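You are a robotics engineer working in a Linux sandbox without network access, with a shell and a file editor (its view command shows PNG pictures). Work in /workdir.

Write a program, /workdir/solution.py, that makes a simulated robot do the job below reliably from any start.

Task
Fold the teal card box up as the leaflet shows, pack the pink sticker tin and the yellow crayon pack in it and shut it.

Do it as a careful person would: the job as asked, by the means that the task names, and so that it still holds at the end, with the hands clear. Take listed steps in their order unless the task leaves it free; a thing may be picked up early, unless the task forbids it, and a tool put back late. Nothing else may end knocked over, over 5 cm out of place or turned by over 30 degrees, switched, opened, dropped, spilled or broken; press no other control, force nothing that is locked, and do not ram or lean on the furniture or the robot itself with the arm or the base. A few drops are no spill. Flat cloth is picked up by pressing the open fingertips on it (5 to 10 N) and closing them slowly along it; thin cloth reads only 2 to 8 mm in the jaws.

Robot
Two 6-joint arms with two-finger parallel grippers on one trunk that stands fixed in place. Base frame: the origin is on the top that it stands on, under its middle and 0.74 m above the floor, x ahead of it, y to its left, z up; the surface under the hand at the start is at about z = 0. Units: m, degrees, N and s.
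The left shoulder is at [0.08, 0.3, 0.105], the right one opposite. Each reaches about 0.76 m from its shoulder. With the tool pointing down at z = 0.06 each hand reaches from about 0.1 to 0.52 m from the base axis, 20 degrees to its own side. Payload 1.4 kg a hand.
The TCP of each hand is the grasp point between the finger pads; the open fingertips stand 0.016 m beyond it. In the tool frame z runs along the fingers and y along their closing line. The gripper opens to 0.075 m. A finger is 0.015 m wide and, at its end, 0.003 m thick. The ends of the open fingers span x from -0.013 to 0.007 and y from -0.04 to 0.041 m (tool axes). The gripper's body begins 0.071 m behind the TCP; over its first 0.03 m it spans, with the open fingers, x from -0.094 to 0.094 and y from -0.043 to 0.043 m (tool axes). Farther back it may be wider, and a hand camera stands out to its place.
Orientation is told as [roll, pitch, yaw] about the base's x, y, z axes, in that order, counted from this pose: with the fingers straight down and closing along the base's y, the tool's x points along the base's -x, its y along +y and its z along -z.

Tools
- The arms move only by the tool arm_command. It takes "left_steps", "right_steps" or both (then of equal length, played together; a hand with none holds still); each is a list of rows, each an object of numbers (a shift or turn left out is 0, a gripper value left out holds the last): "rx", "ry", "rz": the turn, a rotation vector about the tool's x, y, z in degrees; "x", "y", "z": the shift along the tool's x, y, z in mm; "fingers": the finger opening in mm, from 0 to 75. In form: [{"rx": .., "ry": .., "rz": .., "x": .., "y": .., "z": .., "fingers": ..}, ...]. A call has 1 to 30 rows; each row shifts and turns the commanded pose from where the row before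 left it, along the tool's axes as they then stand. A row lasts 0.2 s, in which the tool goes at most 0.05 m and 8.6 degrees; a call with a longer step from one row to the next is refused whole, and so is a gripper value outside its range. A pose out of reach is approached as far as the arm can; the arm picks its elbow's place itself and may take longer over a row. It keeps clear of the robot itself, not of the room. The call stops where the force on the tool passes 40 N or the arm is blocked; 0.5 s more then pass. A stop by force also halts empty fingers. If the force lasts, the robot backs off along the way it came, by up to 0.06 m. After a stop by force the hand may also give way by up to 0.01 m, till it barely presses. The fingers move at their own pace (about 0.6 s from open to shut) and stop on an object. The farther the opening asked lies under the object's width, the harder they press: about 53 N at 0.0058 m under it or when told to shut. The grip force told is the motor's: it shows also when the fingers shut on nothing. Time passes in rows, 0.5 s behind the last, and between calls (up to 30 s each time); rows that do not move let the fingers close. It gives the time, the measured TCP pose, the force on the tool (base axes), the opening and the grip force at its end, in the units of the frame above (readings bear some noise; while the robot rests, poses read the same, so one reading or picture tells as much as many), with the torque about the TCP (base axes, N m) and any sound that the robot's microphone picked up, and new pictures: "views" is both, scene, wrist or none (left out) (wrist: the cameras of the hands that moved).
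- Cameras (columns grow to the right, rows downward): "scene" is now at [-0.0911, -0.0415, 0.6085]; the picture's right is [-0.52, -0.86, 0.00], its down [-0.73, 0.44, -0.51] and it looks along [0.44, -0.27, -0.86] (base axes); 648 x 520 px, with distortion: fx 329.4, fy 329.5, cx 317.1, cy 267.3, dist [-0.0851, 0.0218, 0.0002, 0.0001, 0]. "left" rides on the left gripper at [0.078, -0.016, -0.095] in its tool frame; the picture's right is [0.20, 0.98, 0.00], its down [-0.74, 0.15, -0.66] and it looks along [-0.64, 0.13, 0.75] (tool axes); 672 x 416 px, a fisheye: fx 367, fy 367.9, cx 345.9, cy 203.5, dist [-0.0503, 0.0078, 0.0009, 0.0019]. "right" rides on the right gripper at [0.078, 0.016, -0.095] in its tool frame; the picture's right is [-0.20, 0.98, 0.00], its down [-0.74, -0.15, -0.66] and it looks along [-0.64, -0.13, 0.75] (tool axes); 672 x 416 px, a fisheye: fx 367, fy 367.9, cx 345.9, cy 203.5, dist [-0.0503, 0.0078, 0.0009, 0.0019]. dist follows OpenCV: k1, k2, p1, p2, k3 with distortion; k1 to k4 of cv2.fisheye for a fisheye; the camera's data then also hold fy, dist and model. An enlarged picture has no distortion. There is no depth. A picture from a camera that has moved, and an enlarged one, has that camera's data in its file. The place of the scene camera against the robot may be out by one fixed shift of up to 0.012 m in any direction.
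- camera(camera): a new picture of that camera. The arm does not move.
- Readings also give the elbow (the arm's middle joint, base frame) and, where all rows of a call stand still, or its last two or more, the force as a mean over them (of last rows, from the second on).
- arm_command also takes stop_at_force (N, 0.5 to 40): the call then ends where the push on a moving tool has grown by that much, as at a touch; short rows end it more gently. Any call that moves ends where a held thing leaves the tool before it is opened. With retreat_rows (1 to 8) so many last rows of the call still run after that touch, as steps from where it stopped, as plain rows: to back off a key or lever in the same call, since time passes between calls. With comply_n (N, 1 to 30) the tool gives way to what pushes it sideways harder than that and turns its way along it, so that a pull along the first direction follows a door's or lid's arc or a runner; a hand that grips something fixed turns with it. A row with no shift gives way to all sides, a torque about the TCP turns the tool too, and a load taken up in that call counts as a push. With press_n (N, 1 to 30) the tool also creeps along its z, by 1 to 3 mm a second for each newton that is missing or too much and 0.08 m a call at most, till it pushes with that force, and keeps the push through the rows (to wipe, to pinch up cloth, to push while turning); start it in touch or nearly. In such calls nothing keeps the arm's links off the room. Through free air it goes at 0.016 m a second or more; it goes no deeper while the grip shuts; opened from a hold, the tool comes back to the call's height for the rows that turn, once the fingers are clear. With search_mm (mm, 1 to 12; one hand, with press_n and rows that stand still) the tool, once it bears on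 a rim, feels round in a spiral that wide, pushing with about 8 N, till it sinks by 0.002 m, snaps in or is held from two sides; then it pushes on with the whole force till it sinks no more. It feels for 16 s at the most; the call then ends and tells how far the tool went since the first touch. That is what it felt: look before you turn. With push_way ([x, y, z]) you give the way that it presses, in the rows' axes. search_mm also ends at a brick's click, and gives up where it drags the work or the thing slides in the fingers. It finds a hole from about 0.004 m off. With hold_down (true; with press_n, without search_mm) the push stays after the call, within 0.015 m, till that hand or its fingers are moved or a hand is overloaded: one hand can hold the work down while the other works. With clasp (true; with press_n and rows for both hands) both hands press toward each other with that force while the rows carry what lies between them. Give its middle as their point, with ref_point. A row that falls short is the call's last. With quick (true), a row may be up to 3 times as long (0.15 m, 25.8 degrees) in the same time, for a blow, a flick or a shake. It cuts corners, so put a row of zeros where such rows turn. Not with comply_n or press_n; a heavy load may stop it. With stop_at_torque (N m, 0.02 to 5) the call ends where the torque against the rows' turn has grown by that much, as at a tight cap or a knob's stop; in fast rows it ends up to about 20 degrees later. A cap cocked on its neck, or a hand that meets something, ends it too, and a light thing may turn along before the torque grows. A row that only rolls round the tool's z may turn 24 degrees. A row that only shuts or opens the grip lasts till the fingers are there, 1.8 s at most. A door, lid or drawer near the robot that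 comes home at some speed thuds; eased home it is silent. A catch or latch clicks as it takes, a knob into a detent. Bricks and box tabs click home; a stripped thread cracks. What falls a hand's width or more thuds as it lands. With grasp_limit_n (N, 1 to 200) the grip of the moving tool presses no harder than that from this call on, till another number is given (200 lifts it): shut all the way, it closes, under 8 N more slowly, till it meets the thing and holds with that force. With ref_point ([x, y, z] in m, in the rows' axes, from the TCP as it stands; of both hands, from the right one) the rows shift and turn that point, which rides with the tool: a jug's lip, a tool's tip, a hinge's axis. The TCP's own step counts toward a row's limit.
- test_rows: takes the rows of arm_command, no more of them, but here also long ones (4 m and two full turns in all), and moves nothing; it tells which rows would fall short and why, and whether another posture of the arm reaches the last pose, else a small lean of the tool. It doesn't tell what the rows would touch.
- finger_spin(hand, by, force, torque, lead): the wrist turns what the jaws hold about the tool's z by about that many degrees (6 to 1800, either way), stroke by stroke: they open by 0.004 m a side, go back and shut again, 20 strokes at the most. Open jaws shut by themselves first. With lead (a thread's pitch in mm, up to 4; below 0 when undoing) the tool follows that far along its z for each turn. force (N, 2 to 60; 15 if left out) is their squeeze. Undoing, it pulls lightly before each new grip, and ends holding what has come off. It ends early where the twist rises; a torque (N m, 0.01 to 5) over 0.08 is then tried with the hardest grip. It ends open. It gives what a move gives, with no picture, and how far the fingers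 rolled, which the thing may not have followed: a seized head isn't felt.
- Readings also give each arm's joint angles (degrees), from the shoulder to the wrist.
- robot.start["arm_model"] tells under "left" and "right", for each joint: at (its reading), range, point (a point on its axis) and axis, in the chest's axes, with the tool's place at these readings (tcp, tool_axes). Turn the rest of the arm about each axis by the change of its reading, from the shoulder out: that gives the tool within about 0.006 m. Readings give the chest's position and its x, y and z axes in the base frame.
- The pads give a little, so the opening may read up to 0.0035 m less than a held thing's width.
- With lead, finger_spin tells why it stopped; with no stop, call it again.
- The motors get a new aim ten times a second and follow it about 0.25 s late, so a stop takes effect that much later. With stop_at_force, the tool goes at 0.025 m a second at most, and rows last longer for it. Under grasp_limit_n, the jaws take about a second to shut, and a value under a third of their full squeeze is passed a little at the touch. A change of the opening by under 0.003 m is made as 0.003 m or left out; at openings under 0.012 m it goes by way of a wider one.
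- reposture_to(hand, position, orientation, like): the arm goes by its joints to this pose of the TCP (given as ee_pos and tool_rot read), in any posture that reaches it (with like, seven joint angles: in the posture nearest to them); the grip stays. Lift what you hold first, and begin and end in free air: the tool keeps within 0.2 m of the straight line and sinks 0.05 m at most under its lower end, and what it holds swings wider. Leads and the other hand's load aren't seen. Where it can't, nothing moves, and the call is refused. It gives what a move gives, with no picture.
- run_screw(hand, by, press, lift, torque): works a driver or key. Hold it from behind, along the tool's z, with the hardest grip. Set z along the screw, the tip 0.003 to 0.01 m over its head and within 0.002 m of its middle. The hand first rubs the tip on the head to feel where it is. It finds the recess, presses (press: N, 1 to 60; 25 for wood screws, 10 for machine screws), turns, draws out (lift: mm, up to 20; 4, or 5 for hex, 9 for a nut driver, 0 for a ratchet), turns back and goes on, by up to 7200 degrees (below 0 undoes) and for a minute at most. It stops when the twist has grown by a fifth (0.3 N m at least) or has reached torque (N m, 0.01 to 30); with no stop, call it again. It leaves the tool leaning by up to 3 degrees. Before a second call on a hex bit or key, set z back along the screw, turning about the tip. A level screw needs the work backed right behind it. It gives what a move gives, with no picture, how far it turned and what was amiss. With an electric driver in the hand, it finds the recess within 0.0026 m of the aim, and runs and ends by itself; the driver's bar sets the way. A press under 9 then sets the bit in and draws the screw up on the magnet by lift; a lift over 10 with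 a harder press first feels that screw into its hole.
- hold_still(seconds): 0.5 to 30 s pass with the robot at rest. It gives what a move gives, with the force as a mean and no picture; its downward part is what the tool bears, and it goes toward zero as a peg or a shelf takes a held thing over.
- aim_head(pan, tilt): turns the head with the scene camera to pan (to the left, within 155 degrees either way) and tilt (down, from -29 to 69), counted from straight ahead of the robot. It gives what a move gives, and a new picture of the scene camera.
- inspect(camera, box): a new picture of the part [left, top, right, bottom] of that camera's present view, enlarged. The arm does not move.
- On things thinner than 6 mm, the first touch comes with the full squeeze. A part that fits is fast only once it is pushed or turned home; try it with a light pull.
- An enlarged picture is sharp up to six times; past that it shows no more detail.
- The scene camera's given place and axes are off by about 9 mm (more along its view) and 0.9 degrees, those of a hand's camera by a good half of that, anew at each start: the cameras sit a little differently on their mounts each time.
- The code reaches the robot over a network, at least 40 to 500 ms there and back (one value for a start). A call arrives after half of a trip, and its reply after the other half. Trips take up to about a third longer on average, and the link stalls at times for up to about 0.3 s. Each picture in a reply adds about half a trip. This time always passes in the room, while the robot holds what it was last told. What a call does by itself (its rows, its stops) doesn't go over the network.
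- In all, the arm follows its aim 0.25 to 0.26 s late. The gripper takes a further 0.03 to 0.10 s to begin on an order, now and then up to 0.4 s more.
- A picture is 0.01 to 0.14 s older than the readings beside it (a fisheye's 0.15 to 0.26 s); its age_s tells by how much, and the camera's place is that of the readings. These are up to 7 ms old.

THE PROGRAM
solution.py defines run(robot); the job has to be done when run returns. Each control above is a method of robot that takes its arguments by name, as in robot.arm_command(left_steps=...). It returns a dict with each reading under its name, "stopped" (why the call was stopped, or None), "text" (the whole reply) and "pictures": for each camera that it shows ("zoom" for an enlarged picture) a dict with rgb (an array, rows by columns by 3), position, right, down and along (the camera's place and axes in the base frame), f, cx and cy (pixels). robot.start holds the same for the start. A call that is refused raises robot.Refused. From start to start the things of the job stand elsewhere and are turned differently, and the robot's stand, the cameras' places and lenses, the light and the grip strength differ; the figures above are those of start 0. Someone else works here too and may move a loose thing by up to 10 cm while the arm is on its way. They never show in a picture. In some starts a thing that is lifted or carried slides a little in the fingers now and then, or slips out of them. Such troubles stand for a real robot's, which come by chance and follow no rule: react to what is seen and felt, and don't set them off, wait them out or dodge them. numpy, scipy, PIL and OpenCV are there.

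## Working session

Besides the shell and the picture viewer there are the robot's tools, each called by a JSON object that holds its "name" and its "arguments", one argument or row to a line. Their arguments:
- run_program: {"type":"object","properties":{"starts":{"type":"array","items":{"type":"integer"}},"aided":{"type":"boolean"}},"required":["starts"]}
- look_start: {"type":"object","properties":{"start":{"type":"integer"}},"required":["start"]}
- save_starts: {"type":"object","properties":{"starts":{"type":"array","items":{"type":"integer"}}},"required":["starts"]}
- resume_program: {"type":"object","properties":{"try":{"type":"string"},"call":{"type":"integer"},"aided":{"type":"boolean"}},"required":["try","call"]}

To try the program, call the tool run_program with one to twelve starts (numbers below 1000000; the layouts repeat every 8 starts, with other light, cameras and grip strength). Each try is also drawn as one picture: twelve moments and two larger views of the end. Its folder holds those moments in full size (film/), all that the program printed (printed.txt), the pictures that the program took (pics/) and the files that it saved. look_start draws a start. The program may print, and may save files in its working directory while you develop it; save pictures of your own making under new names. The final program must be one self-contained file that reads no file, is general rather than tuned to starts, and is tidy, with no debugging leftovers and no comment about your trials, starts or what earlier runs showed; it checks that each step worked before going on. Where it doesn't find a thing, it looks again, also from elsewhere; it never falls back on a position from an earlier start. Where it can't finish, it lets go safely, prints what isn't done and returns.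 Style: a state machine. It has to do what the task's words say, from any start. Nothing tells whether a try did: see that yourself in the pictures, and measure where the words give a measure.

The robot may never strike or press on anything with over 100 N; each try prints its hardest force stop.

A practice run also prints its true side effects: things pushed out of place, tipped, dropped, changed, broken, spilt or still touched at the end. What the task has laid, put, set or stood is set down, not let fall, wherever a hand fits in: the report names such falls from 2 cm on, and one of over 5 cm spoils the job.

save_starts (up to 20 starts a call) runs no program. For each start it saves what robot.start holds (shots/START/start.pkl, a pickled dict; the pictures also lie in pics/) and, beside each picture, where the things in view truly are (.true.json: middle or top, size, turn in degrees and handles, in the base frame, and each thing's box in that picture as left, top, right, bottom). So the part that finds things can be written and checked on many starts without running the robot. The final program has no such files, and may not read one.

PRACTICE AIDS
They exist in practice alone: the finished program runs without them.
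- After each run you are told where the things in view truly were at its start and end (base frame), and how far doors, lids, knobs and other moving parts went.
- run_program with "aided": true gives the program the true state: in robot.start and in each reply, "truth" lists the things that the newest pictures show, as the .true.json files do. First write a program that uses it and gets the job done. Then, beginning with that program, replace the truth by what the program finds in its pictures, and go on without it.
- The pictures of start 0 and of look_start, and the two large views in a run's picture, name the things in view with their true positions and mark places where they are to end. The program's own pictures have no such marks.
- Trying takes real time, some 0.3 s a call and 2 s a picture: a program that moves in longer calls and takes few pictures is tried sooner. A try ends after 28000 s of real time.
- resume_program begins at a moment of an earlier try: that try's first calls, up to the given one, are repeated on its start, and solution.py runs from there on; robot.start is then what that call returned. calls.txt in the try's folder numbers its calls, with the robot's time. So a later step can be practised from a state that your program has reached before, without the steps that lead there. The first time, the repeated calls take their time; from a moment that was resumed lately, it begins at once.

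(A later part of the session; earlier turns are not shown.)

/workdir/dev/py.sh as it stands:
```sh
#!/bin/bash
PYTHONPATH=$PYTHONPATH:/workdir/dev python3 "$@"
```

```bash
cd /workdir && ls && wc -l src/*.py && cat dev/m.sh && cat dev/dryall.sh && cat dev/full.py && cat dev/truth.py
```

```text
__pycache__
bak
dev
pics
runs
shots
solution.py
src
start0
   386 src/a_geom.py
   160 src/b_rig.py
   553 src/c_sight.py
   228 src/d_plan.py
   606 src/e_strokes.py
   529 src/f_job.py
  2462 total
#!/bin/bash
cd /workdir; cat src/a_geom.py src/b_rig.py src/c_sight.py src/d_plan.py src/e_strokes.py src/f_job.py dev/truth.py "$@" > solution.py; python3 -m py_compile solution.py
#!/bin/bash
# dryall.sh SEED [layouts]
cd /workdir; seed=$1; shift; for l in ${@:-0 1 2 3 4 5 6 7}; do echo $l; done | OMP_NUM_THREADS=1 OPENBLAS_NUM_THREADS=1 xargs -P2 -I{} sh -c "dev/py.sh dev/dry.py 060_start{} - $seed > /tmp/dry_{}.txt 2>&1"
for l in ${@:-0 1 2 3 4 5 6 7}; do tr -d '\n' < /tmp/dry_$l.txt | sed -E "s/060_start/L/; s/LiftEdge/LE/g; s/FoldOver/FO/g; s/TurnEar/TE/g; s/Carry lid/C/g; s/Drag lid/D/g; s/ (side|ear|wall)//g; s/RollInnerWall inner/RIW/g; s/Lid lid/Lid/g; s/Flap lid/Flap/; s/ (pink sticker|yellow crayon)//g; s/lid wing/w/g; s/\.[0-9]//g; s/, 'play:[0-9]*'//g; s/; +/;/g; s/  +/ /g; s/WARN //g; s/[]['\"]//g" | cut -c1-1100; echo; done
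def main(b): b.run(b.get_ready)

np.set_printoptions(precision=1,suppress=True,linewidth=170)
import pickle, time, traceback
OFF={'left':np.array([1.52,0.82,0.05,2.93,0.81,1.5]),'right':np.array([0.27,0.7,-0.1,0.26,-1.92,-1.97])}
TXT=open('out.txt','w'); T0=time.time(); LIMIT=[62]
def P(*a): print(*a,file=TXT,flush=True)
GAUGE=[np.eye(4)]; TRUTH={}; LAST={}; SNAPS=[]; LOOKS=[]
FRESH=set()
def note(r):
    if r.get('pictures'): FRESH.clear(); FRESH.update(t['name'] for t in r.get('truth') or [])
    for t in r.get('truth') or []: TRUTH[t['name']]=t
    for k,v in r.items():
        if 'sound' in k or 'hear' in k or 'micro' in k: P('SOUND',k,v)
_ask=Rig.ask
def ask(s,c,**k):
    r=_ask(s,c,**k); note(r)
    if r.get('stopped') and 'left the tool' not in r['stopped'] or any('out of reach' in k for k in r):
        P('STOPPED call',s.calls+1,[r[a] for h in HANDS if h+'_steps' in k or 'other arm' in str(r.get('text')) for a in (h+'_joint angles',h+'_ft_force')],[f.name+':%d'%f.lineno for f in traceback.extract_stack() if f.filename.endswith('solution.py') and f.name not in('play','move','ask','ask2','stay')][-2:])
    if r.get('pictures'):
        pics={c:p|dict(rgb=cv2.imencode('.png',p['rgb'],[cv2.IMWRITE_PNG_COMPRESSION,1])[1]) for c,p in r['pictures'].items()}
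        with open('snaps2.pkl','ab') as f: pickle.dump((pics,{a:v for a,v in s.reply.items() if a not in('pictures','truth','text','arm_model')}|dict(call=s.calls+1),dict(TRUTH)),f)
    if time.time()-T0>LIMIT[0]*60: LIMIT[0]=1e9; raise Stuck('dev time limit')
    return r
Rig.ask=ask
def true_box():
    t=TRUTH['teal card box']; x,y=np.array(t['centre'][:2])*1000; yaw=t['yaw']
    for n in('lid','back wall'):
        u=TRUTH.get('teal card box '+n)
        if u and 'axis' in u and abs(TRUTH.get('teal card box back wall',{}).get('now',0))<3:
            d=np.array(u['centre'][:2])*1000-[x,y]; y2=math.degrees(math.atan2(-d[0],d[1]))
            if abs(y2-yaw)<0.8: yaw=y2; break
    return Box(planar(x,y,yaw),{n:TRUTH['teal card box '+n]['now'] for n in PANELS if 'teal card box '+n in TRUTH})
def true_things():
    t=TRUTH.get('card box leaflet',dict(centre=[0.515,-0.027,0.133],yaw=-98)); L=planar(t['centre'][0]*1000,t['centre'][1]*1000,t['yaw'])
    out=[(L@shift(0,-96,0)@spin('x',-22)@shift(0,60,143),np.array([210,60,143.]))]
    for n in('pink sticker tin','yellow crayon pack'):
        if n in TRUTH:
            t=TRUTH[n]; out.append((shift(*np.array(t['centre'])*1000)@spin('z',t['yaw']),np.array(t['size'])*500))
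    return out
def show(arm,tag='',frame=None):
    if 'teal card box' not in TRUTH or QUIET[0]: return
    h=arm.hand; r=arm.rig.reply; b=TRUTH['teal card box']; F=inverse(GAUGE[0]@true_box().place if frame is None else frame); N=arm.pose(); A=arm.aim()
    P('  ',tag,h[0],'tip',carry(F@N,[0,0,TIP]),'lag',F[:3,:3]@(carry(N,[0,0,TIP])-carry(A,[0,0,TIP])),'F',F[:3,:3]@r[h+'_ft_force'],'gap %.1f'%arm.gap(),'box',*[int(1000*c) for c in b['centre'][:2]],'%.0f'%b['yaw'],b['tilt'],
        ' '.join('%s=%.0f'%(''.join(w[0] for w in n[14:].split()),t['now']) for n,t in TRUTH.items() if 'now' in t and abs(t['now'])>1.5 and (tag=='SET' or abs(t['now']-LAST.get(n,0))>1.5)))
    if tag=='SET': LAST.update({n:t['now'] for n,t in TRUTH.items() if 'now' in t})
def zoom(rig,pt,w=70):
    c=rig.ask('camera',camera='scene')['pictures']['scene']; d=np.array(pt)/1000-c['position']
    a,e=(d@c['right'])/(d@c['along']),(d@c['down'])/(d@c['along']); k=c['dist']; r2=a*a+e*e; q=1+k[0]*r2+k[1]*r2*r2
    u=np.clip(c['cx']+c['f']*a*q,w,648-w); v=np.clip(c['cy']+c['f']*e*q,w*.8,520-w*.8)
    rig.ask('inspect',camera='scene',box=[int(u-w),int(v-w*.8),int(u+w),int(v+w*.8)])
def compare(box,tag=''):
    if 'teal card box' not in TRUTH: return
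    t=true_box(); GAUGE[0]=box.place@inverse(t.place); ab=lambda n:''.join(w[0] for w in n.split())
    P('  ',tag,'at',unplanar(t.place).round(0),'err',unplanar(box.place)-unplanar(t.place),' '.join('%s%+.0f'%(ab(n),box.folds[n]-t.folds[n]) for n in CREASES if 'teal card box '+n in FRESH and abs(box.folds[n]-t.folds[n])>2.5),'|',
      ' '.join('%s=%.0f'%(ab(n),t.folds[n]) for n in CREASES if abs(t.folds[n]-LAST.get('teal card box '+n,0))>2.5),'| STATE',CALLS[0],'%dm'%((time.time()-T0)/60))
    LAST.update({n:t['now'] for n,t in TRUTH.items() if 'now' in t})
_ask2=Rig.ask
def ask2(s,c,**k):
    r=_ask2(s,c,**k); s.calls+=1; CALLS[0]=s.calls; return r
Rig.ask=ask2; Rig.calls=0
STATE=None; CALLS=[0]; QUIET=[0]
def state(b,tag=''):
    d=dict(head=b.eyes.head_error,mounts=b.eyes.mounts,offsets=b.eyes.offsets,box=(b.box.place,b.box.folds),leaflet=b.leaflet,table=b.table,items=b.items,packed=b.packed,loose=b.loose,calls=b.rig.calls)
    pickle.dump(d,open('state_%d.pkl'%b.rig.calls,'wb'))
    t=TRUTH.get('card box leaflet')
    if t:
        now=np.r_[np.array(t['centre'][:2])*1000,t['yaw']]
        if np.abs(now-LAST.setdefault('leaflet',now)).max()>1.5: P('LEAFLET MOVED',now-LAST['leaflet']); LAST['leaflet']=now
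_look=Bench.look
def look(b,*a,**k): _look(b,*a,**k); state(b)
Bench.look=look
_gr=Job.get_ready
def get_ready(b):
    r=_gr(b); P(*b.eyes.debug); t=TRUTH.get('card box leaflet'); P('leaflet',unplanar(b.leaflet),t and (t['centre'],t['yaw']),'table',unplanar(b.table))
    compare(b.box,'ready'); state(b); return r
Job.get_ready=get_ready
def begin(robot):
    rig=Rig(robot); b=Job(rig); note(robot.start)
    if STATE:
        import base64; d=pickle.loads(base64.b64decode(STATE)); e=b.eyes; e.head_error,e.mounts,e.offsets=d['head'],d['mounts'],d['offsets']; e.forget()
        b.box=Box(*d['box']); b.leaflet,b.table,b.items=d['leaflet'],d['table'] if 'table' in d else planar(310,-60,1),d['items']; e.leaflet=b.leaflet; b.loose=d.get('loose',CREASES); b.packed=d.get('packed',{}); rig.calls=d.get('calls',100); e.scene(); compare(b.box)
    return b
def run(robot):
    try: main(begin(robot))
    except Exception: P(traceback.format_exc())
    P('END cpu %.0f s'%time.process_time())
    pickle.dump([(c,[(g.place,g.folds) for g in gs],m,l,p) for c,gs,m,l,p in LOOKS],open('looks.pkl','wb'))
SLOW=[0,None]
_play=Arm.play
def play(s,poses,gaps=None,**k):
    n=SLOW[0]
    if not n or len(poses)<=n or 'press_n' in k or SLOW[1]: return _play(s,poses,gaps,**k)
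    for i in range(0,len(poses),n):
        _play(s,poses[i:i+n],gaps if np.ndim(gaps)==0 else gaps[i:i+n],**k); show(s,'  .%d'%i)
Arm.play=play
_travel=Arm.travel
def travel(s,*a,**k):
    SLOW[1]='travel'
    try: _travel(s,*a,**k)
    finally: SLOW[1]=None
Arm.travel=travel
def fine(b,tag):
    r=b.rig.reply
    P(tag,' '.join('%s=%.1f'%(''.join(w[0] for w in n[14:].split()),t['now']) for n,t in TRUTH.items() if 'now' in t and abs(t['now'])>1.5),'FL',r['left_ft_force'],'FR',r['right_ft_force'],'gap %.1f %.1f'%(r['left_finger_gap']*1e3,r['right_finger_gap']*1e3),[l for l in r['text'].split('\n') if 'ound' in l or 'click' in l])
```

```bash
cd /workdir && cat src/f_job.py
```

```text
# ---------------------------------------------------------------- the job

SURE, LIKELY = 0.85, 0.7
MOST_TRIES, MOST_HITCHES = 10, 40
BOX_ROOM = 18.0
GRIP_PLACES = dict(zip(LID_PARTS, ((-5, -18, -30), (5, 18, 30), (-30, 0, 30))))
POSTS = np.array([[0, 0, 42], *([x, y, 48] for x, y, _ in FOOT.values())])


class Bench:
    """The two arms at work on the box, with what is known of it and of the things around it."""

    def __init__(self, rig):
        self.rig, self.eyes = rig, Eyes(rig)
        self.box, self.leaflet, self.table, self.items, self.packed = None, None, None, {}, {}
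        self.working, self.hoped, self.wary, self.loose = None, None, [], CREASES
        self.moves, self.tries = 0, collections.Counter()

    @property
    def around(self):
        blocks = [(self.leaflet @ SHEET @ shift(0, 40, 150), np.array([213.0, 43, 152])),
                  (self.leaflet @ shift(0, 50, 125), np.array([213.0, 50, 125])),
                  (self.table @ shift(TABLE[0] + 100), np.array([100.0, 2000, 2000])),
                  (self.table @ shift(0, TABLE[1] + 100), np.array([2000.0, 100, 2000]))]
        return Room(blocks + [(place @ shift(z=ITEMS[name][2] / 2), ITEMS[name] / 2) for name, place in self.items.items()],
                    self.rig.offsets, barred=self.rig.barred)

    def room(self):
        return self.around.including(self.box.blocks())

    def survey(self):
        """Find the blank, the leaflet and the table, which stands in a corner of the room, before an arm moves."""
        views = [self.eyes.scene(pan) for pan in (None, 70, -40, 0)]
        for view in views:
            fit = find_blank(view)
            if fit.share > 0.75 and fit.count > 120:
                error = inverse(view.pose) @ fit.pose
                break
        else:
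            raise Hitch("the blank is not in view")
        for view in views:
            view.pose = view.pose @ error
        self.box, self.leaflet = fit.box, next((place for view in views if (place := find_leaflet(view, fit.box)) is not None), None)
        if self.leaflet is None:
            raise Hitch("the leaflet is not in view")
        self.table = find_table(views, self.box, self.leaflet)
        for name, view in itertools.product(ITEMS, views):
            if (seen := find_item(view, name)) and seen[1] < 2 * CLEARLY:
                self.items[name] = seen[0]

    def parking(self, arm, sights, coming=()):
        """A folded posture near the arm's present one that leaves the head its view of the sights, and the other arm its room."""
        options, eye, room = parkings(arm.hand), self.eyes.whole.pose[:3, 3], self.room()
        aside = np.linalg.norm(cross(balls(arm.hand, options, WIDE)[:, :, None] - eye, unit(sights - eye)), axis=-1)
        hidden = (aside < BALL_RADII[:, None] + 8).any(1).mean(1)
        covers = room.covers(arm.hand, options, WIDE)
        clear = [room.including(self.wary).clearance(arm.hand, options, WIDE), 4 * arms_apart(covers, arm.other().cover(room)),
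                 *(arms_apart(covers, cover) for cover in coming)]
        return options[(150 * hidden + 0.1 * np.abs(options - arm.joints())[:, :3].max(1) + 0.3 * np.maximum(20 - PARKINGS[:, 0], 0)
                        - 2 * np.minimum(np.min(clear, 0), 35)).argmin()]

    def make_way(self, arm, poses):
        """Turn the other arm away if it is near where this one is going."""
        other, room = arm.other(), self.room()
        covers = room.covers(arm.hand, joints_for(arm.hand, poses), WIDE)
        if arms_apart(covers, other.cover(room)).min() < 20:
            other.travel(self.parking(other, 1000 * UP[None], covers), room)

    def park(self, *arms, sights=None):
        """Take the arms out of the head's view of the box, above all of its raised parts."""
        if sights is None:
            wanted = np.isin(RIM_PANEL, [NAMES.index(name) for name in raised(self.box)])
            points = on_panels(panel_frames(self.box), RIM_PANEL, np.c_[RIM_POINT, 0 * RIM_PANEL])
            sights = np.vstack([points[::12], points[wanted][::4]])
        self.eyes.forget()
        for arm in arms or sorted(self.rig.arms.values(), key=lambda arm: arm is self.working):
            arm.travel(self.parking(arm, sights), self.room(), wary=self.wary)

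    def lookouts(self, arm, spots, count, room_needed):
        """Joint angles, unlike each other, from which the hand's camera looks at one of these spots."""
        poses = np.array([shift(*spot) @ spin("z", turn) @ spin("x", lean) @ spin("y", tilt) @ shift(-100, 0, 125) @ DOWN
                          for spot in spots for turn in range(0, 360, 20) for lean in (-18, 0, 18) for tilt in (-10, 12, 30)])
        joints, room = joints_for(arm.hand, poses), self.room().including([], arm.other().cover(self.around))
        joints = joints[(room.joint_room(arm.hand, joints) > 5) & (np.abs(joints[:, 0]) < 112)]
        clear = room.clearance(arm.hand, joints, WIDE) if len(joints) else np.zeros(0)
        joints, chosen = joints[clear > room_needed], []
        while len(chosen) < min(count, len(joints)):
            away = [np.linalg.norm((joints - taken) * [1, 1, 1, 1, 1, 0.4], axis=-1) for taken in chosen]
            chosen.append(joints[np.min(away, 0).argmax() if away else np.linalg.norm(joints - np.median(joints, 0), axis=-1).argmin()])
        return chosen

    def calibrate(self):
        """Show the flat blank to all three cameras, and so find their mounts' errors and those of the arms' readings."""
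        self.park()
        self.eyes.scene(0)
        rough, view = self.box.place, self.eyes.close_up(self.corners())
        fit, shots = max((Fit(view, seed, 30, (1.0, 12)) for seed in places_near(view, self.box)), key=Fit.merit), []
        if fit.share < 0.75:
            raise Hitch("the blank is not where it was seen")
        self.box, head_pose, put_right = fit.box, fit.pose, HOME
        for hand, arm in self.rig.arms.items():
            views = []
            for joints in self.lookouts(arm, carry(self.box.place, [(0, v, 0) for v in (-60, 50, 160)]), 5, 40):
                arm.travel(joints, self.room(), WIDE)
                views.append(self.eyes.wrist(arm))
                fit = max((Fit(views[-1], self.box.changed(shift(dx, dy) @ put_right @ self.box.place), camera=(2.5, 20), reaches=FAR)
                           for dx in (-25, 0, 25) for dy in (-25, 0, 25)), key=Fit.merit)
                if fit.share < 0.85: P("shot", hand, joints, fit.count, round(fit.share, 2))
                if fit.count > 60 and fit.share > 0.75:
                    shots.append((hand, arm.joints() - arm.offsets, self.box.place @ inverse(fit.box.place) @ fit.pose))
                    put_right = self.eyes.solve(shots)
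            if sum(shot[0] == hand for shot in shots) < 3:
                raise Hitch(f"the {hand} hand's camera does not see the blank")
            self.eyes.set_mount(hand, views)
            self.park(arm)
        put_right = self.eyes.solve(shots)
        self.eyes.head_error = self.eyes.head_error @ inverse(view.pose) @ put_right @ head_pose
        self.box = self.box.changed(put_right @ self.box.place)
        self.leaflet, self.table = (self.box.place @ inverse(rough) @ place for place in (self.leaflet, self.table))
        leaflet = find_leaflet(self.eyes.scene(), self.box)
        self.eyes.leaflet = self.leaflet = self.leaflet if leaflet is None else leaflet
        if Rim(self.eyes.close_up(self.corners()), self.box).share(within=4)[1] < LIKELY:
            raise Hitch("the blank has been moved meanwhile")

    def views_of(self, spot, count):
        """Pictures by the hands' cameras, the nearer hand's first, of a spot that the head can't see well."""
        for arm in sorted(self.rig.arms.values(), key=lambda arm: np.linalg.norm(spot - FOOT[arm.hand])):
            for joints in self.lookouts(arm, [spot], count, 20):
                arm.travel(joints, self.room(), WIDE)
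                yield self.eyes.wrist(arm)
            self.park(arm)

    def locate(self, name):
        """Find where a thing lies now: with the head, then from close by wherever it was glimpsed or last seen, then all over."""
        def spots():
            yield from (place[:3, 3] for place in glimpses[:1] + known)
            yield from carry(self.table, [(u, v, 0) for u in (-190, 30) for v in range(-500, 501, 250)])

        def shown_by(view):
            seen = find_item(view, name)
            P("   locate", name, seen and (unplanar(seen[0]), round(seen[1], 1)), TRUTH[name]["centre"], TRUTH[name]["yaw"])
            if seen:
                glimpses.insert(0, seen[0])
            return seen and seen[1] < CLEARLY

        glimpses, known = [], [self.items[name]] if name in self.items else []
        found = shown_by(self.eyes.scene())
        for spot in () if found else spots():
            if np.hypot(*spot[:2]) < 700 and (found := any(map(shown_by, self.views_of(spot, 2)))):
                break
        self.park()
        if not found:
            raise Hitch(f"the {name} is not in view")
        self.items[name] = glimpses[0]
        return glimpses[0]

    def locate_items(self):
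        for name in ITEMS:
            if name not in self.packed:
                self.locate(name)

    def corners(self, box=None):
        return np.vstack(list((box or self.box).corners().values()))

    def register(self, arm, needed=True):
        """Check the box by the hand's camera, which shows more than the head's."""
        seen = self.eyes.register(arm, self.box, self.loose, needed)
        if any(abs(seen.folds[name] - self.box.folds[name]) > 12 for name in CREASES):
            self.box, self.hoped = seen, None
            raise Hitch("a panel stands otherwise than it seemed")

    def sighting(self, guesses, moved):
        """The best fit to the head's view that one of these guesses leads to."""
        self.box = guesses[0]
        with contextlib.suppress(NoWay):
            self.park()
        view = self.eyes.close_up(np.vstack([self.corners(guess) for guess in guesses]))
        place = max((Fit(view, guess, 15) for guess in guesses), key=Fit.merit).box.place
        LOOKS.append((self.rig.calls, guesses, moved, self.loose, place))
        return max((follow(view, guess.changed(place), moved, self.loose, 15) for guess in guesses[:1 + bool(moved)]), key=Fit.merit)

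    def look(self):
        """Find the box's place and folds anew, whether the last stroke has worked or not; search if it is not as guessed."""
        def wider_views():
            yield self.eyes.scene()
            if fit.share < LIKELY:
                yield from self.views_of(guesses[0].place[:3, 3], 2)

        guesses = [self.box] if self.hoped is None else [self.hoped, self.box]
        moved = [name for name in CREASES if guesses[0].folds[name] != self.box.folds[name]]
        shapes = [{name: guess.folds[name] for name in moved} for guess in guesses] + LID_SWING * (self.loose != CREASES)
        try:
            fit = self.sighting(guesses, moved)
            for view in wider_views() if fit.share < SURE else ():
                P("   unsure", fit.count, round(fit.share, 2))
                fit = max(fit, self.sighting([seek_box(view, guesses[0] if fit.share < LIKELY else fit.box, shapes)], moved), key=Fit.merit)
                if fit.share >= SURE:
                    break
        finally:
            self.box = guesses[-1]
        compare(fit.box, "look %d %.2f" % (fit.count, fit.share))
        if fit.share < LIKELY:
            raise Hitch("the box is not made out")
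        self.box, self.hoped, self.wary = fit.box, None, []

    def perform(self, stroke, hoped):
        """Do a stroke where the box lies, then look at the result; hoped: the box as it should be then."""
        score, hand, way, holds = stroke.best(self.box.place, self.around, WORKABLE)
        settings = stroke.settings[way or 0]
        P("--", type(stroke).__name__, getattr(stroke, "name", ""), round(score, 1), hand, settings if "array" not in repr(settings) else "", *[carry(inverse(self.box.place) @ hold, [0, 0, TIP])[:2] for hold in holds or ()], "call", self.rig.calls)
        if hand is None:
            raise Hitch("no hand can reach")
        arm = self.rig.arms[hand]
        self.make_way(arm, stroke.key_poses(self.box.place)[way])
        self.working, self.hoped = arm, hoped
        swing = LID_SWING if hoped.folds["lid"] != self.box.folds["lid"] else [{}]
        self.wary = [block for folds in swing for block in self.box.changed(hoped.place, folds).blocks()]
        stroke.do(self, arm, settings, holds)
        if holds:
            stroke.holds[-1].leave(arm.other())
        self.look()

    def let_go(self):
        """Set down what is carried, ease the hands off, open them and draw them back, the helping one last."""
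        arms = sorted((arm for arm in self.rig.arms.values() if arm.engaged or arm.loaded), key=lambda arm: arm is not self.working)
        for arm in arms:
            for _ in range(4):
                if arm.loaded and arm.gap() > 30 and arm.pose()[2, 3] > 20:
                    with contextlib.suppress(Hitch):
                        arm.stay(20, press_n=3)
            with contextlib.suppress(Hitch):
                arm.move([arm.pose()])
            with contextlib.suppress(Hitch):
                arm.stay(3, None if arm.gap() < 1 else min(arm.gap() + 25, WIDE), grasp_limit_n=200)
            arm.loaded = False
        for arm in arms:
            with contextlib.suppress(Hitch):
                arm.back_off(np.clip(125 - arm.pose()[2, 3], 45, 80))
        for arm in arms * 2:
            if arm.pose()[2, 3] < 110:
                with contextlib.suppress(Hitch):
                    arm.rise(125 - arm.pose()[2, 3])

    def room_for_box(self, places):
        """At each of these places, the card's least distances from each thing around it, the robot's posts and the table's edges."""
        def distances(points):
            posts = np.linalg.norm(points[:, None, :2] - POSTS[:, :2], axis=-1) - POSTS[:, 2] + 100 * (points[:, 2:] < 10)
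            return np.r_[around.distances(points).min(0), posts.min(0), self.on_table(points).min() + 40]

        card = np.vstack([np.linspace(a, b, int(np.linalg.norm(b - a) / 30) + 2)[1:]
                          for corners in self.box.changed(HOME).corners().values() for a, b in zip(corners, np.roll(corners, 1, 0))])
        card, around = card[np.unique(np.round(card / 15), axis=0, return_index=True)[1]], self.around
        return np.array([distances(carry(place, card)) for place in places])

    def is_free(self, places):
        """Whether the box has its room on the way through these places, or at least what it has at the way's ends."""
        room = self.room_for_box(places)
        return (room >= np.minimum(BOX_ROOM, room[[0, -1]].min(0) - 1)).all()

    def on_table(self, points):
        """How far within the table's edges the points lie."""
        return (TABLE - np.abs(carry(inverse(self.table), points)[..., :2])).min(-1)

    def better_place(self, strokes):
        """A stroke that moves the box to where the hands can do these strokes better, or None."""
        def score(place, least):
            result = np.inf
            for stroke in strokes:
                result = min(result, stroke.best(place, self.around, least)[0])
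                if result <= least:
                    break
            return result

        start = self.box.place
        best, move = score(start, WORKABLE), None
        if best >= GOOD_ENOUGH - 5 * self.moves:
            return None
        walls = [wall for wall in SIDES if 65 < self.box.folds[wall] < 110]
        x, y, yaw = unplanar(start)
        grid = np.array(list(itertools.product(range(150, 431, 20), range(-360, 361, 30), yaw + np.arange(-90, 91, 10) if walls else [yaw])))
        grid += CHANCE.uniform(-1, 1, 3) * [10, 15, 5 * bool(walls)]
        goals = [(2 + effort(u - x, v - y, turn - yaw) + 0.02 * max(math.hypot(u - 260, v) - 120, 0), planar(u, v, turn))
                 for u, v, turn in grid if abs(v - y) < 320]
        goals = [(cost + 0.5 * max(BOX_ROOM - room, 0), goal)
                 for (cost, goal), room in zip(goals, self.room_for_box([goal for _, goal in goals]).min(1)) if room > 3]
        for cost, goal in sorted(goals, key=lambda goal: goal[0]):
            if best + cost > 17:
                break
            value = min(score(goal, best + cost), 17.0)
            if value > best + cost and self.is_free(glide(start, goal, 12)):
                stroke = Carry(self.box, goal, walls) if walls else Drag(self.box, goal)
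                if stroke.best(start, self.around, 0.0)[1]:
                    best, move = value - cost, stroke
        P("MOVE", move and unplanar(move.goal), round(best, 1))
        return move or (self.better_place(strokes[-1:]) if len(strokes) > 1 else None)

    def better_spot(self, name, aside, zone):
        """A stroke that slides a thing to where a hand can take it, that far aside from the middle and out of the zone; or None."""
        def drawback(way):
            poses = np.array([shift(*way + height * UP) @ lying @ grip for height in (20, 70) for _, grip in grips_across()[:6]])
            clear = max(rooms[hand].clearance(hand, joints_for(hand, poses), WIDE, True).reshape(2, -1).min(0).max() for hand in HANDS)
            return (0.05 * max(aside - abs(lying[1, 3] + way[1]), 0) + min(2 * max(22 - clear, 0), 30) + 0.005 * np.linalg.norm(way)
                    + 3 * max(32 - zone.distance(outline + way).min(), 0))

        lying, room = self.items[name], self.room()
        room = Room([block for block in room.blocks if np.abs(block[0] - lying)[:2, 3].max() > 1], self.rig.offsets)
        obstacles, rooms = room.including(self.box.blocks(flat_too=True)), {hand: room.including([], idle_cover(room, hand)) for hand in HANDS}
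        outline = carry(lying, ITEMS[name] * [(u, v, 0) for u in np.linspace(-0.5, 0.5, 5) for v in (-0.5, 0, 0.5)])
        need, now = np.minimum(obstacles.distances(outline).min(0) - 2, 12), drawback(np.zeros(3))
        ways = [np.array([dx, dy, 0.0]) for dx in range(-240, 301, 30) for dy in range(-300, 301, 30)] if now > 2 else []
        ways = [way for way in ways if self.on_table(outline + way).min() > 25 and obstacles.distance(outline + way).min() > 30
                and (obstacles.distances(outline + np.linspace(0 * way, way, 16)[:, None]).min((0, 1)) >= need).all()]
        for cost, index in sorted((drawback(way), index) for index, way in enumerate(ways))[:60]:
            stroke = Slide(self.box, name, lying, ways[index])
            if cost < now - 1.5 and stroke.best(self.box.place, self.around, 0.0)[1]:
                P("SLIDE", name, unplanar(lying), ways[index], round(now, 1), round(cost, 1))
                return stroke
        return None

    def rearrange(self, name, aside=0, zone=Room([], None)):
        """Slide a thing to a better spot if it needs one, or lies in the zone; tells whether it did."""
        stroke = self.better_spot(name, aside, zone) if self.tries[Slide, name] < MOST_TRIES else None
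        if stroke:
            stroke.vary(self.tries[Slide, name] // 2)
            self.tries[Slide, name] += 1
            self.perform(stroke, self.box)
        return bool(stroke)

    def clear_way(self, stroke):
        """Slide a thing out of the box's way to a place where the stroke can be done; tells whether it did."""
        items, self.items = self.items, {}
        move = self.better_place([stroke])
        self.items = items
        if move is None:
            return False
        self.locate_items()
        zone = Room([block for place in glide(self.box.place, move.goal, 5) for block in self.box.changed(place).blocks(flat_too=True)], None)
        return any(self.rearrange(name, zone=zone) for name in sorted(items, key=lambda name: zone.distance(items[name][:3, 3])))

    def work(self, stroke, folds, then=()):
        """Do the stroke, which is to leave these folds; but move the box instead if it, or those after it, need that."""
        key = type(stroke), stroke.name
        stroke.vary(self.tries[key])
        move = self.better_place([*then, stroke]) if self.moves < 4 else None
        if not move and not stroke.best(self.box.place, self.around, -2.0)[1] and self.clear_way(stroke):
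            return
        self.moves = self.moves + 1 if move else 0
        if move:
            move.vary(self.moves - 1)
            self.perform(move, self.box.changed(move.goal))
        elif self.tries[key] < MOST_TRIES:
            self.tries[key] += 1
            self.perform(stroke, self.box.changed(folds=folds))
            self.rig.barred.clear()
        else:
            raise Stuck(f"the {stroke.name} has withstood {MOST_TRIES} tries")


def effort(dx, dy, turn):
    return math.hypot(dx, dy) * 0.02 + abs(turn) * 0.04


class Job(Bench):
    """The state machine: each state does one stroke, looks at the result, and names the next state."""

    def __init__(self, rig):
        super().__init__(rig)
        self.steps = [self.get_ready, self.make_room, self.fold_sides, self.turn_ears, self.raise_front_wall, self.roll_inner_wall,
                      self.crease_lid_parts, self.raise_back_wall, self.pack, self.shut]

    def run(self, state):
        step, hitches = state, 0
        while state:
            step = state if state in self.steps else step
            try:
                state = state(step) if state == self.recover else state()
            except Exception as trouble:
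                print(f"{state.__name__}: {trouble}")
                P("HITCH", state.__name__, trouble if isinstance(trouble, (Hitch, Stuck)) else traceback.format_exc())
                state, hitches = self.recover, hitches + 1
                if isinstance(trouble, Stuck) or hitches > MOST_HITCHES:
                    return self.give_up(step)
        print("The box is folded, packed and shut.")

    def recover(self, step):
        self.let_go()
        if step != self.get_ready:
            self.look()
        return step

    def give_up(self, step):
        self.let_go()
        print("Not done:", ", ".join(state.__name__.replace("_", " ") for state in self.steps[self.steps.index(step):]))

    def get_ready(self):
        self.survey()
        self.calibrate()
        return self.make_room

    def make_room(self):
        self.locate_items()
        return self.make_room if any(self.rearrange(name, 360) for name in reversed(ITEMS)) else self.fold_sides

    def first_short(self, names, angle, stroke, slack):
        """The first of these creases that is short of the angle; one that the stroke has worked twice has some slack."""
        return next((name for name in names if self.box.folds[name] < angle - slack * (self.tries[stroke, name] > 1)), None)

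    def leaning(self, names, angle, stroke):
        """The first of these walls that leans too far out for the stroke; it is stood up about once for each try of that."""
        return next((name for name in names if self.box.folds[name] < angle and self.tries[Straighten, name] < 2 + self.tries[stroke]), None)

    def edge_is_up(self, name):
        """Whether a pad can hook under the panel's edge; a low edge will do when lifting it again has not helped."""
        return self.box.edge_height(name) > (8 if self.tries[LiftEdge, name] > 2 + self.tries[FoldOver, name] else 12.5)

    def lay_over(self, name, places, shape, force, spots, folds, touched=()):
        """Lift a flat panel's edge, or fold over a panel whose edge is up."""
        if self.edge_is_up(name):
            self.work(FoldOver(self.box, name, places, shape, force, spots, touched), folds)
        else:
            lifted = {name: max(self.box.folds[name] + 5, 15)}
            self.work(LiftEdge(self.box, name, places), lifted,
                      [FoldOver(self.box.changed(folds=lifted), name, places, shape, force, spots, touched)])

    def fold_sides(self):
        name = self.first_short(SIDES, 81, FoldOver, 3)
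        if name is None:
            return self.turn_ears
        way = 1 if name == SIDES[0] else -1
        spots = [(-way * u, v, cost) for u in (0, 50) for v, cost in ((-170, 10), (-110, 6), (-60, 0), (60, 0), (110, 6), (170, 10))]
        ears = family(name)[1:]
        self.lay_over(name, (-30, -15, 0, 15, 30), {name: [168]}, 24, spots, {name: 86} | dict.fromkeys(ears, -35), ears)
        return self.fold_sides

    def turn_ears(self):
        name = self.first_short(EARS[:2], 83, TurnEar, 8) or self.first_short(EARS[2:], 76, TurnEar, 4)
        if name is None:
            return self.raise_front_wall
        lifted = self.edge_is_up("inner wall")
        if name in EARS[2:] and not lifted:
            self.work(LiftEdge(self.box, "inner wall", (-40, -20, 0, 20, 40)), {"inner wall": 15})
            return self.turn_ears
        spots = [(u, v, cost) for u in (-50, 0, 50)
                 for v, cost in ((-170, 3), (-110, 1), (-40, 0), (40, 0), (110, 1), (170, 3), (240, 4))[int(lifted):]]
        pinch, rest = (20, 84) if name in EARS[2:] else (4, 89)
        self.work(TurnEar(self.box, name, pinch, spots), {name: rest})
        return self.turn_ears

    def raise_front_wall(self):
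        if self.box.folds["front wall"] > 30:
            return self.roll_inner_wall
        spots = [(u, v, cost) for u in (-45, -20, 0, 20, 45) for v, cost in ((20, 0), (40, 0), (55, 1))]
        self.lay_over("inner wall", (-20, 0, 20), dict(zip(FRONT, ([35, 88], [10, 9], [22, 21]))), 0, spots, dict(zip(FRONT, (43, 1, 12))))
        return self.raise_front_wall

    def roll_inner_wall(self):
        if self.box.folds["front wall"] > 84 and sum(self.box.folds[name] for name in FRONT) > 255:
            locked = FRONT + SIDES + EARS[2:]
            self.box, self.loose = self.box.changed(folds=dict.fromkeys(locked, 90)), [name for name in CREASES if name not in locked]
            return self.crease_lid_parts
        if name := self.leaning(SIDES, 86, (RollInnerWall, "inner wall")):
            self.work(Straighten(self.box, name, (-30, 0, 30), 94), {name: 89})
        else:
            self.work(RollInnerWall(self.box), dict.fromkeys(FRONT + SIDES + EARS[2:], 90))
        return self.roll_inner_wall

    def crease_lid_parts(self):
        name = self.first_short(LID_PARTS[:2], 84, FoldOver, 3) or self.first_short(LID_PARTS[2:], 45, FoldOver, 5)
        if name is None:
            return self.raise_back_wall
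        way = {"right lid wing": 1, "left lid wing": -1, "lid flap": 0}[name]
        if way:
            spots = [(-way * u, v, cost) for u in (0, 35, 60) for v, cost in ((180, 1), (220, 0), (260, 0))]
        else:
            spots = [(u, v, abs(u) * 0.02 + cost) for u in (-45, 0, 45) for v, cost in ((175, 1), (190, 0), (205, 1))]
        far, force = (168, 10) if way else (114, 0)
        self.lay_over(name, GRIP_PLACES[name], {name: [far]}, force, spots, {name: sprung(far)})
        return self.crease_lid_parts

    def raise_back_wall(self):
        if self.box.folds["back wall"] > 30:
            return self.pack
        if sum(self.box.folds[name] for name in HINGES) < 30:
            self.work(LiftLid(self.box), {"back wall": 19, "lid": 22})
        else:
            self.work(PushLid(self.box), {"back wall": 35, "lid": 19})
        return self.raise_back_wall

    def pack(self):
        name = next((name for name in ITEMS if name not in self.packed), None)
        if name is None:
            return self.shut
        inside = inverse(self.box.place) @ self.locate(name)
        corners = carry(inside, ITEMS[name] * [(u, v, 0) for u in (-0.5, 0.5) for v in (-0.5, 0.5)])
        if (np.abs(corners[:, :2]) < [92, 82]).all():
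            self.packed[name] = inside
            del self.items[name]
        elif not self.rearrange(name):
            self.work(Pack(self.box, name, self.items[name], self.free_places(name)), {})
        return self.pack

    def free_places(self, name):
        """Places on the box's floor for a thing, with their costs: beside the other one, failing that on top of it."""
        places = [(0, shift(x, 3, CARD) @ spin("z", 90)) for x in (-37, 37)] + [(3, shift(0, y, CARD)) for y in (-31, 37)]
        for other, place in self.packed.items():
            taken = Room([(place, ITEMS[other] * [0.5, 0.5, 1])], None)
            rim = (ITEMS[name] + [6, 18, 0]) * [(u, v, 0) for u in np.linspace(-0.5, 0.5, 9) for v in np.linspace(-0.5, 0.5, 5)]
            places = ([(cost, goal) for cost, goal in places if taken.distance(carry(goal, rim)).min() > 0]
                      or [(0, shift(z=CARD + ITEMS[other][2]) @ place)])
        return places

    def shut(self):
        wall, lid = (self.box.folds[name] for name in HINGES)
        if wall > 84 and wall + lid > 177:
            return None
        if wall > 80 and lid > 71:
            self.work(PressLid(self.box, min(3 * self.tries[PressLid, "lid"], 9)), {"back wall": 89, "lid": 91, "lid flap": 88})
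        elif name := self.leaning(LID_PARTS[:2], 84, (TuckFlap, "lid")):
            self.work(Straighten(self.box, name, GRIP_PLACES[name], 104), {name: 89})
        else:
            self.work(TuckFlap(self.box, min(3 * self.tries[TuckFlap, "lid"], 6)), {"back wall": 88, "lid": 90, "lid flap": 88})
        return self.shut


def run(robot):
    job = Job(Rig(robot))
    job.run(job.get_ready)
```

```bash
cd /workdir && echo 'def main(b): pass' > /tmp/x.py && dev/m.sh /tmp/x.py && time dev/dryall.sh 1
```

```text
L0 27s LE r 20 r;FO r 13 r;->280,40,-28;C 18 r;LE l 20 r;FO l 15 l;TE r back 16 l;TE l back 16 l;LE inner 19 l;TE r front 16 r;TE l front 16 r;FO inner 15 r;->305,67,-11;C 20 l;RIW 11 r;->289,36,22;C 20 l;LE r w 16 l;FO r w 17 l;->303,-23,-12;C 20 l;LE l w 15 l;FO l w 13 l;LE lid flap 18 l;FO lid flap 17 l;LiftLid 13 l;PushLid 7 l;Pack tin 7 r;Pack pack 9 r;TuckFlap 8 l

L1 94s =>303,-367;Slide pack 14 r;=>220,-245;Slide tin 7 l;=>460,-305;Slide tin 14 r;=>460,-365;Slide tin 14 r;LE r 20 l;FO r 15 l;LE l 18 l;FO l 3 r;->201,105,12;C 20 l;TE r back 17 l;->245,15,22;C 20 l;TE l back 18 l;LE inner 19 r;TE r front 16 r;TE l front 16 r;FO inner 6 r;->248,144,1;C 20 l;RIW 10 r;->265,-28,16;C 18 l;LE r w 15 l;FO r w 16 l;->399,-121,57;C 18 r;LE l w 20 l;FO l w 17 r;LE lid flap 10 l;FO lid flap 14 l;->383,-70,81;C 20 r;LiftLid 13 r;->391,-83,54;C 20 r;PushLid 11 l;Pack tin 7 r;Pack pack 9 r;->292,-64,15;C 20 r;TuckFlap 9 l

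L2 94s =>249,-381;Slide pack 14 r;=>277,-287;Slide tin 13 r;=>279,-381;Slide pack 14 r;LE r 20 l;FO r 12 l;->296,53,34;C 18 l;LE l 20 l;FO l 17 r;TE r back 16 l;TE l back 16 l;LE inner 19 r;->255,33,26;C 20 l;TE r front 16 r;TE l front 16 r;->202,96,0;C 20 l;FO inner 15 r;->231,212,16;C 20 l;RIW 11 r;->264,-85,22;C 18 l;LE r w 19 l;FO r w 17 l;->407,-103,67;C 18 r;LE l w 20 l;FO l w 17 r;->395,-86,37;C 20 r;LE lid flap 16 r;FO lid flap 17 l;->391,-65,74;C 20 r;LiftLid 13 r;->385,-59,63;C 20 r;PushLid 11 l;Pack tin 7 r;Pack pack 9 r;->338,-46,14;C 18 r;TuckFlap 9 l

L3 89s =>270,-345;Slide pack 14 r;=>359,-228;Slide tin 7 r;=>419,-348;Slide tin 14 r;LE r 20 l;FO r 13 l;->245,1,42;C 20 l;LE l 20 l;FO l 18 r;TE r back 16 l;->270,-5,30;C 20 l;TE l back 17 l;LE inner 19 r;TE r front 13 r;TE l front 16 r;FO inner 6 r;->221,51,24;C 20 l;RIW 6 r;->270,36,20;C 20 l;LE r w 15 l;FO r w 17 l;->386,-117,54;C 18 r;LE l w 16 l;FO l w 14 r;LE lid flap 14 l;FO lid flap 14 l;->380,-103,95;C 20 r;LiftLid 13 l;->391,-127,52;C 20 r;PushLid 11 l;Pack tin 7 r;Pack pack 9 r;->335,-99,5;C 20 r;TuckFlap 9 l

L4 49s =>315,-350;Slide pack 14 r;=>441,-279;Slide tin 14 r;=>471,-369;Slide tin 14 r;LE r 20 l;FO r 14 l;->251,-17,45;C 20 l;LE l 20 l;FO l 18 r;TE r back 16 l;->271,-26,33;C 20 r;TE l back 15 l;LE inner 19 r;TE r front 16 r;TE l front 16 r;->182,117,5;C 20 l;FO inner 11 r;->246,168,8;C 20 l;RIW 11 r;->329,-79,61;C 18 l;LE r w 20 r;FO r w 12 l;->340,-151,51;C 20 r;LE l w 7 r;FO l w 12 r;LE lid flap 6 l;FO lid flap 13 l;->205,-83,-11;C 20 r;LiftLid 12 l;PushLid 7 l;Pack tin 7 r;Pack pack 9 r;TuckFlap 9 l

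L5 24s =>72,-516;Slide tin 14 r;LE r 20 r;FO r 16 r;->235,15,27;C 16 r;LE l 18 l;FO l 12 r;TE r back 16 l;TE l back 7 l;LE inner 19 r;TE r front 16 r;TE l front 16 r;FO inner 6 r;RIW 6 r;->299,-56,23;C 20 r;LE r w 19 l;FO r w 18 l;->235,3,-25;C 20 r;LE l w 15 l;FO l w 12 l;LE lid flap 18 l;FO lid flap 17 l;LiftLid 14 l;PushLid 9 l;Pack tin 7 r;Pack pack 9 r;TuckFlap 10 l

L6 27s LE r 20 r;FO r 9 r;->278,112,-9;C 16 l;LE l 15 l;FO l 10 r;TE r back 13 l;->279,109,-18;C 20 l;TE l back 16 l;LE inner 19 l;TE r front 14 r;TE l front 16 r;FO inner 14 r;->275,114,-9;C 20 l;RIW 10 r;->279,69,24;C 20 l;LE r w 15 l;FO r w 16 l;->230,3,-21;C 20 l;LE l w 15 l;FO l w 8 l;LE lid flap 18 l;FO lid flap 17 l;LiftLid 14 l;PushLid 9 l;Pack tin 7 r;Pack pack 9 r;TuckFlap 11 l

L7 54s LE r 19 r;FO r 7 l;->278,-277,50;C 20 r;LE l 14 r;FO l 12 r;->233,-158,38;C 20 r;TE r back 16 l;->243,-140,38;TE l back -12 None;!HITCH turn_ears no hand can reach;->235,-130,38;C 20 r;TE l back -4 r;LE inner 19 r;TE r front 7 r;TE l front 16 r;->140,-107,54;C 20 r;FO inner 12 r;->170,-103,84;C 20 l;RIW 9 r;->315,-236,53;C 20 r;LE r w 20 r;FO r w 17 l;->347,-241,40;C 20 r;LE l w 15 r;FO l w -3 r;LE lid flap 8 r;FO lid flap 14 l;->175,-75,18;C 15 r;LiftLid 3 l;->259,-224,17;C 20 r;PushLid 11 l;Pack tin 7 r;Pack pack 9 r;TuckFlap 7 l

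real	4m13.035s
user	7m41.762s
sys	0m1.355s
```

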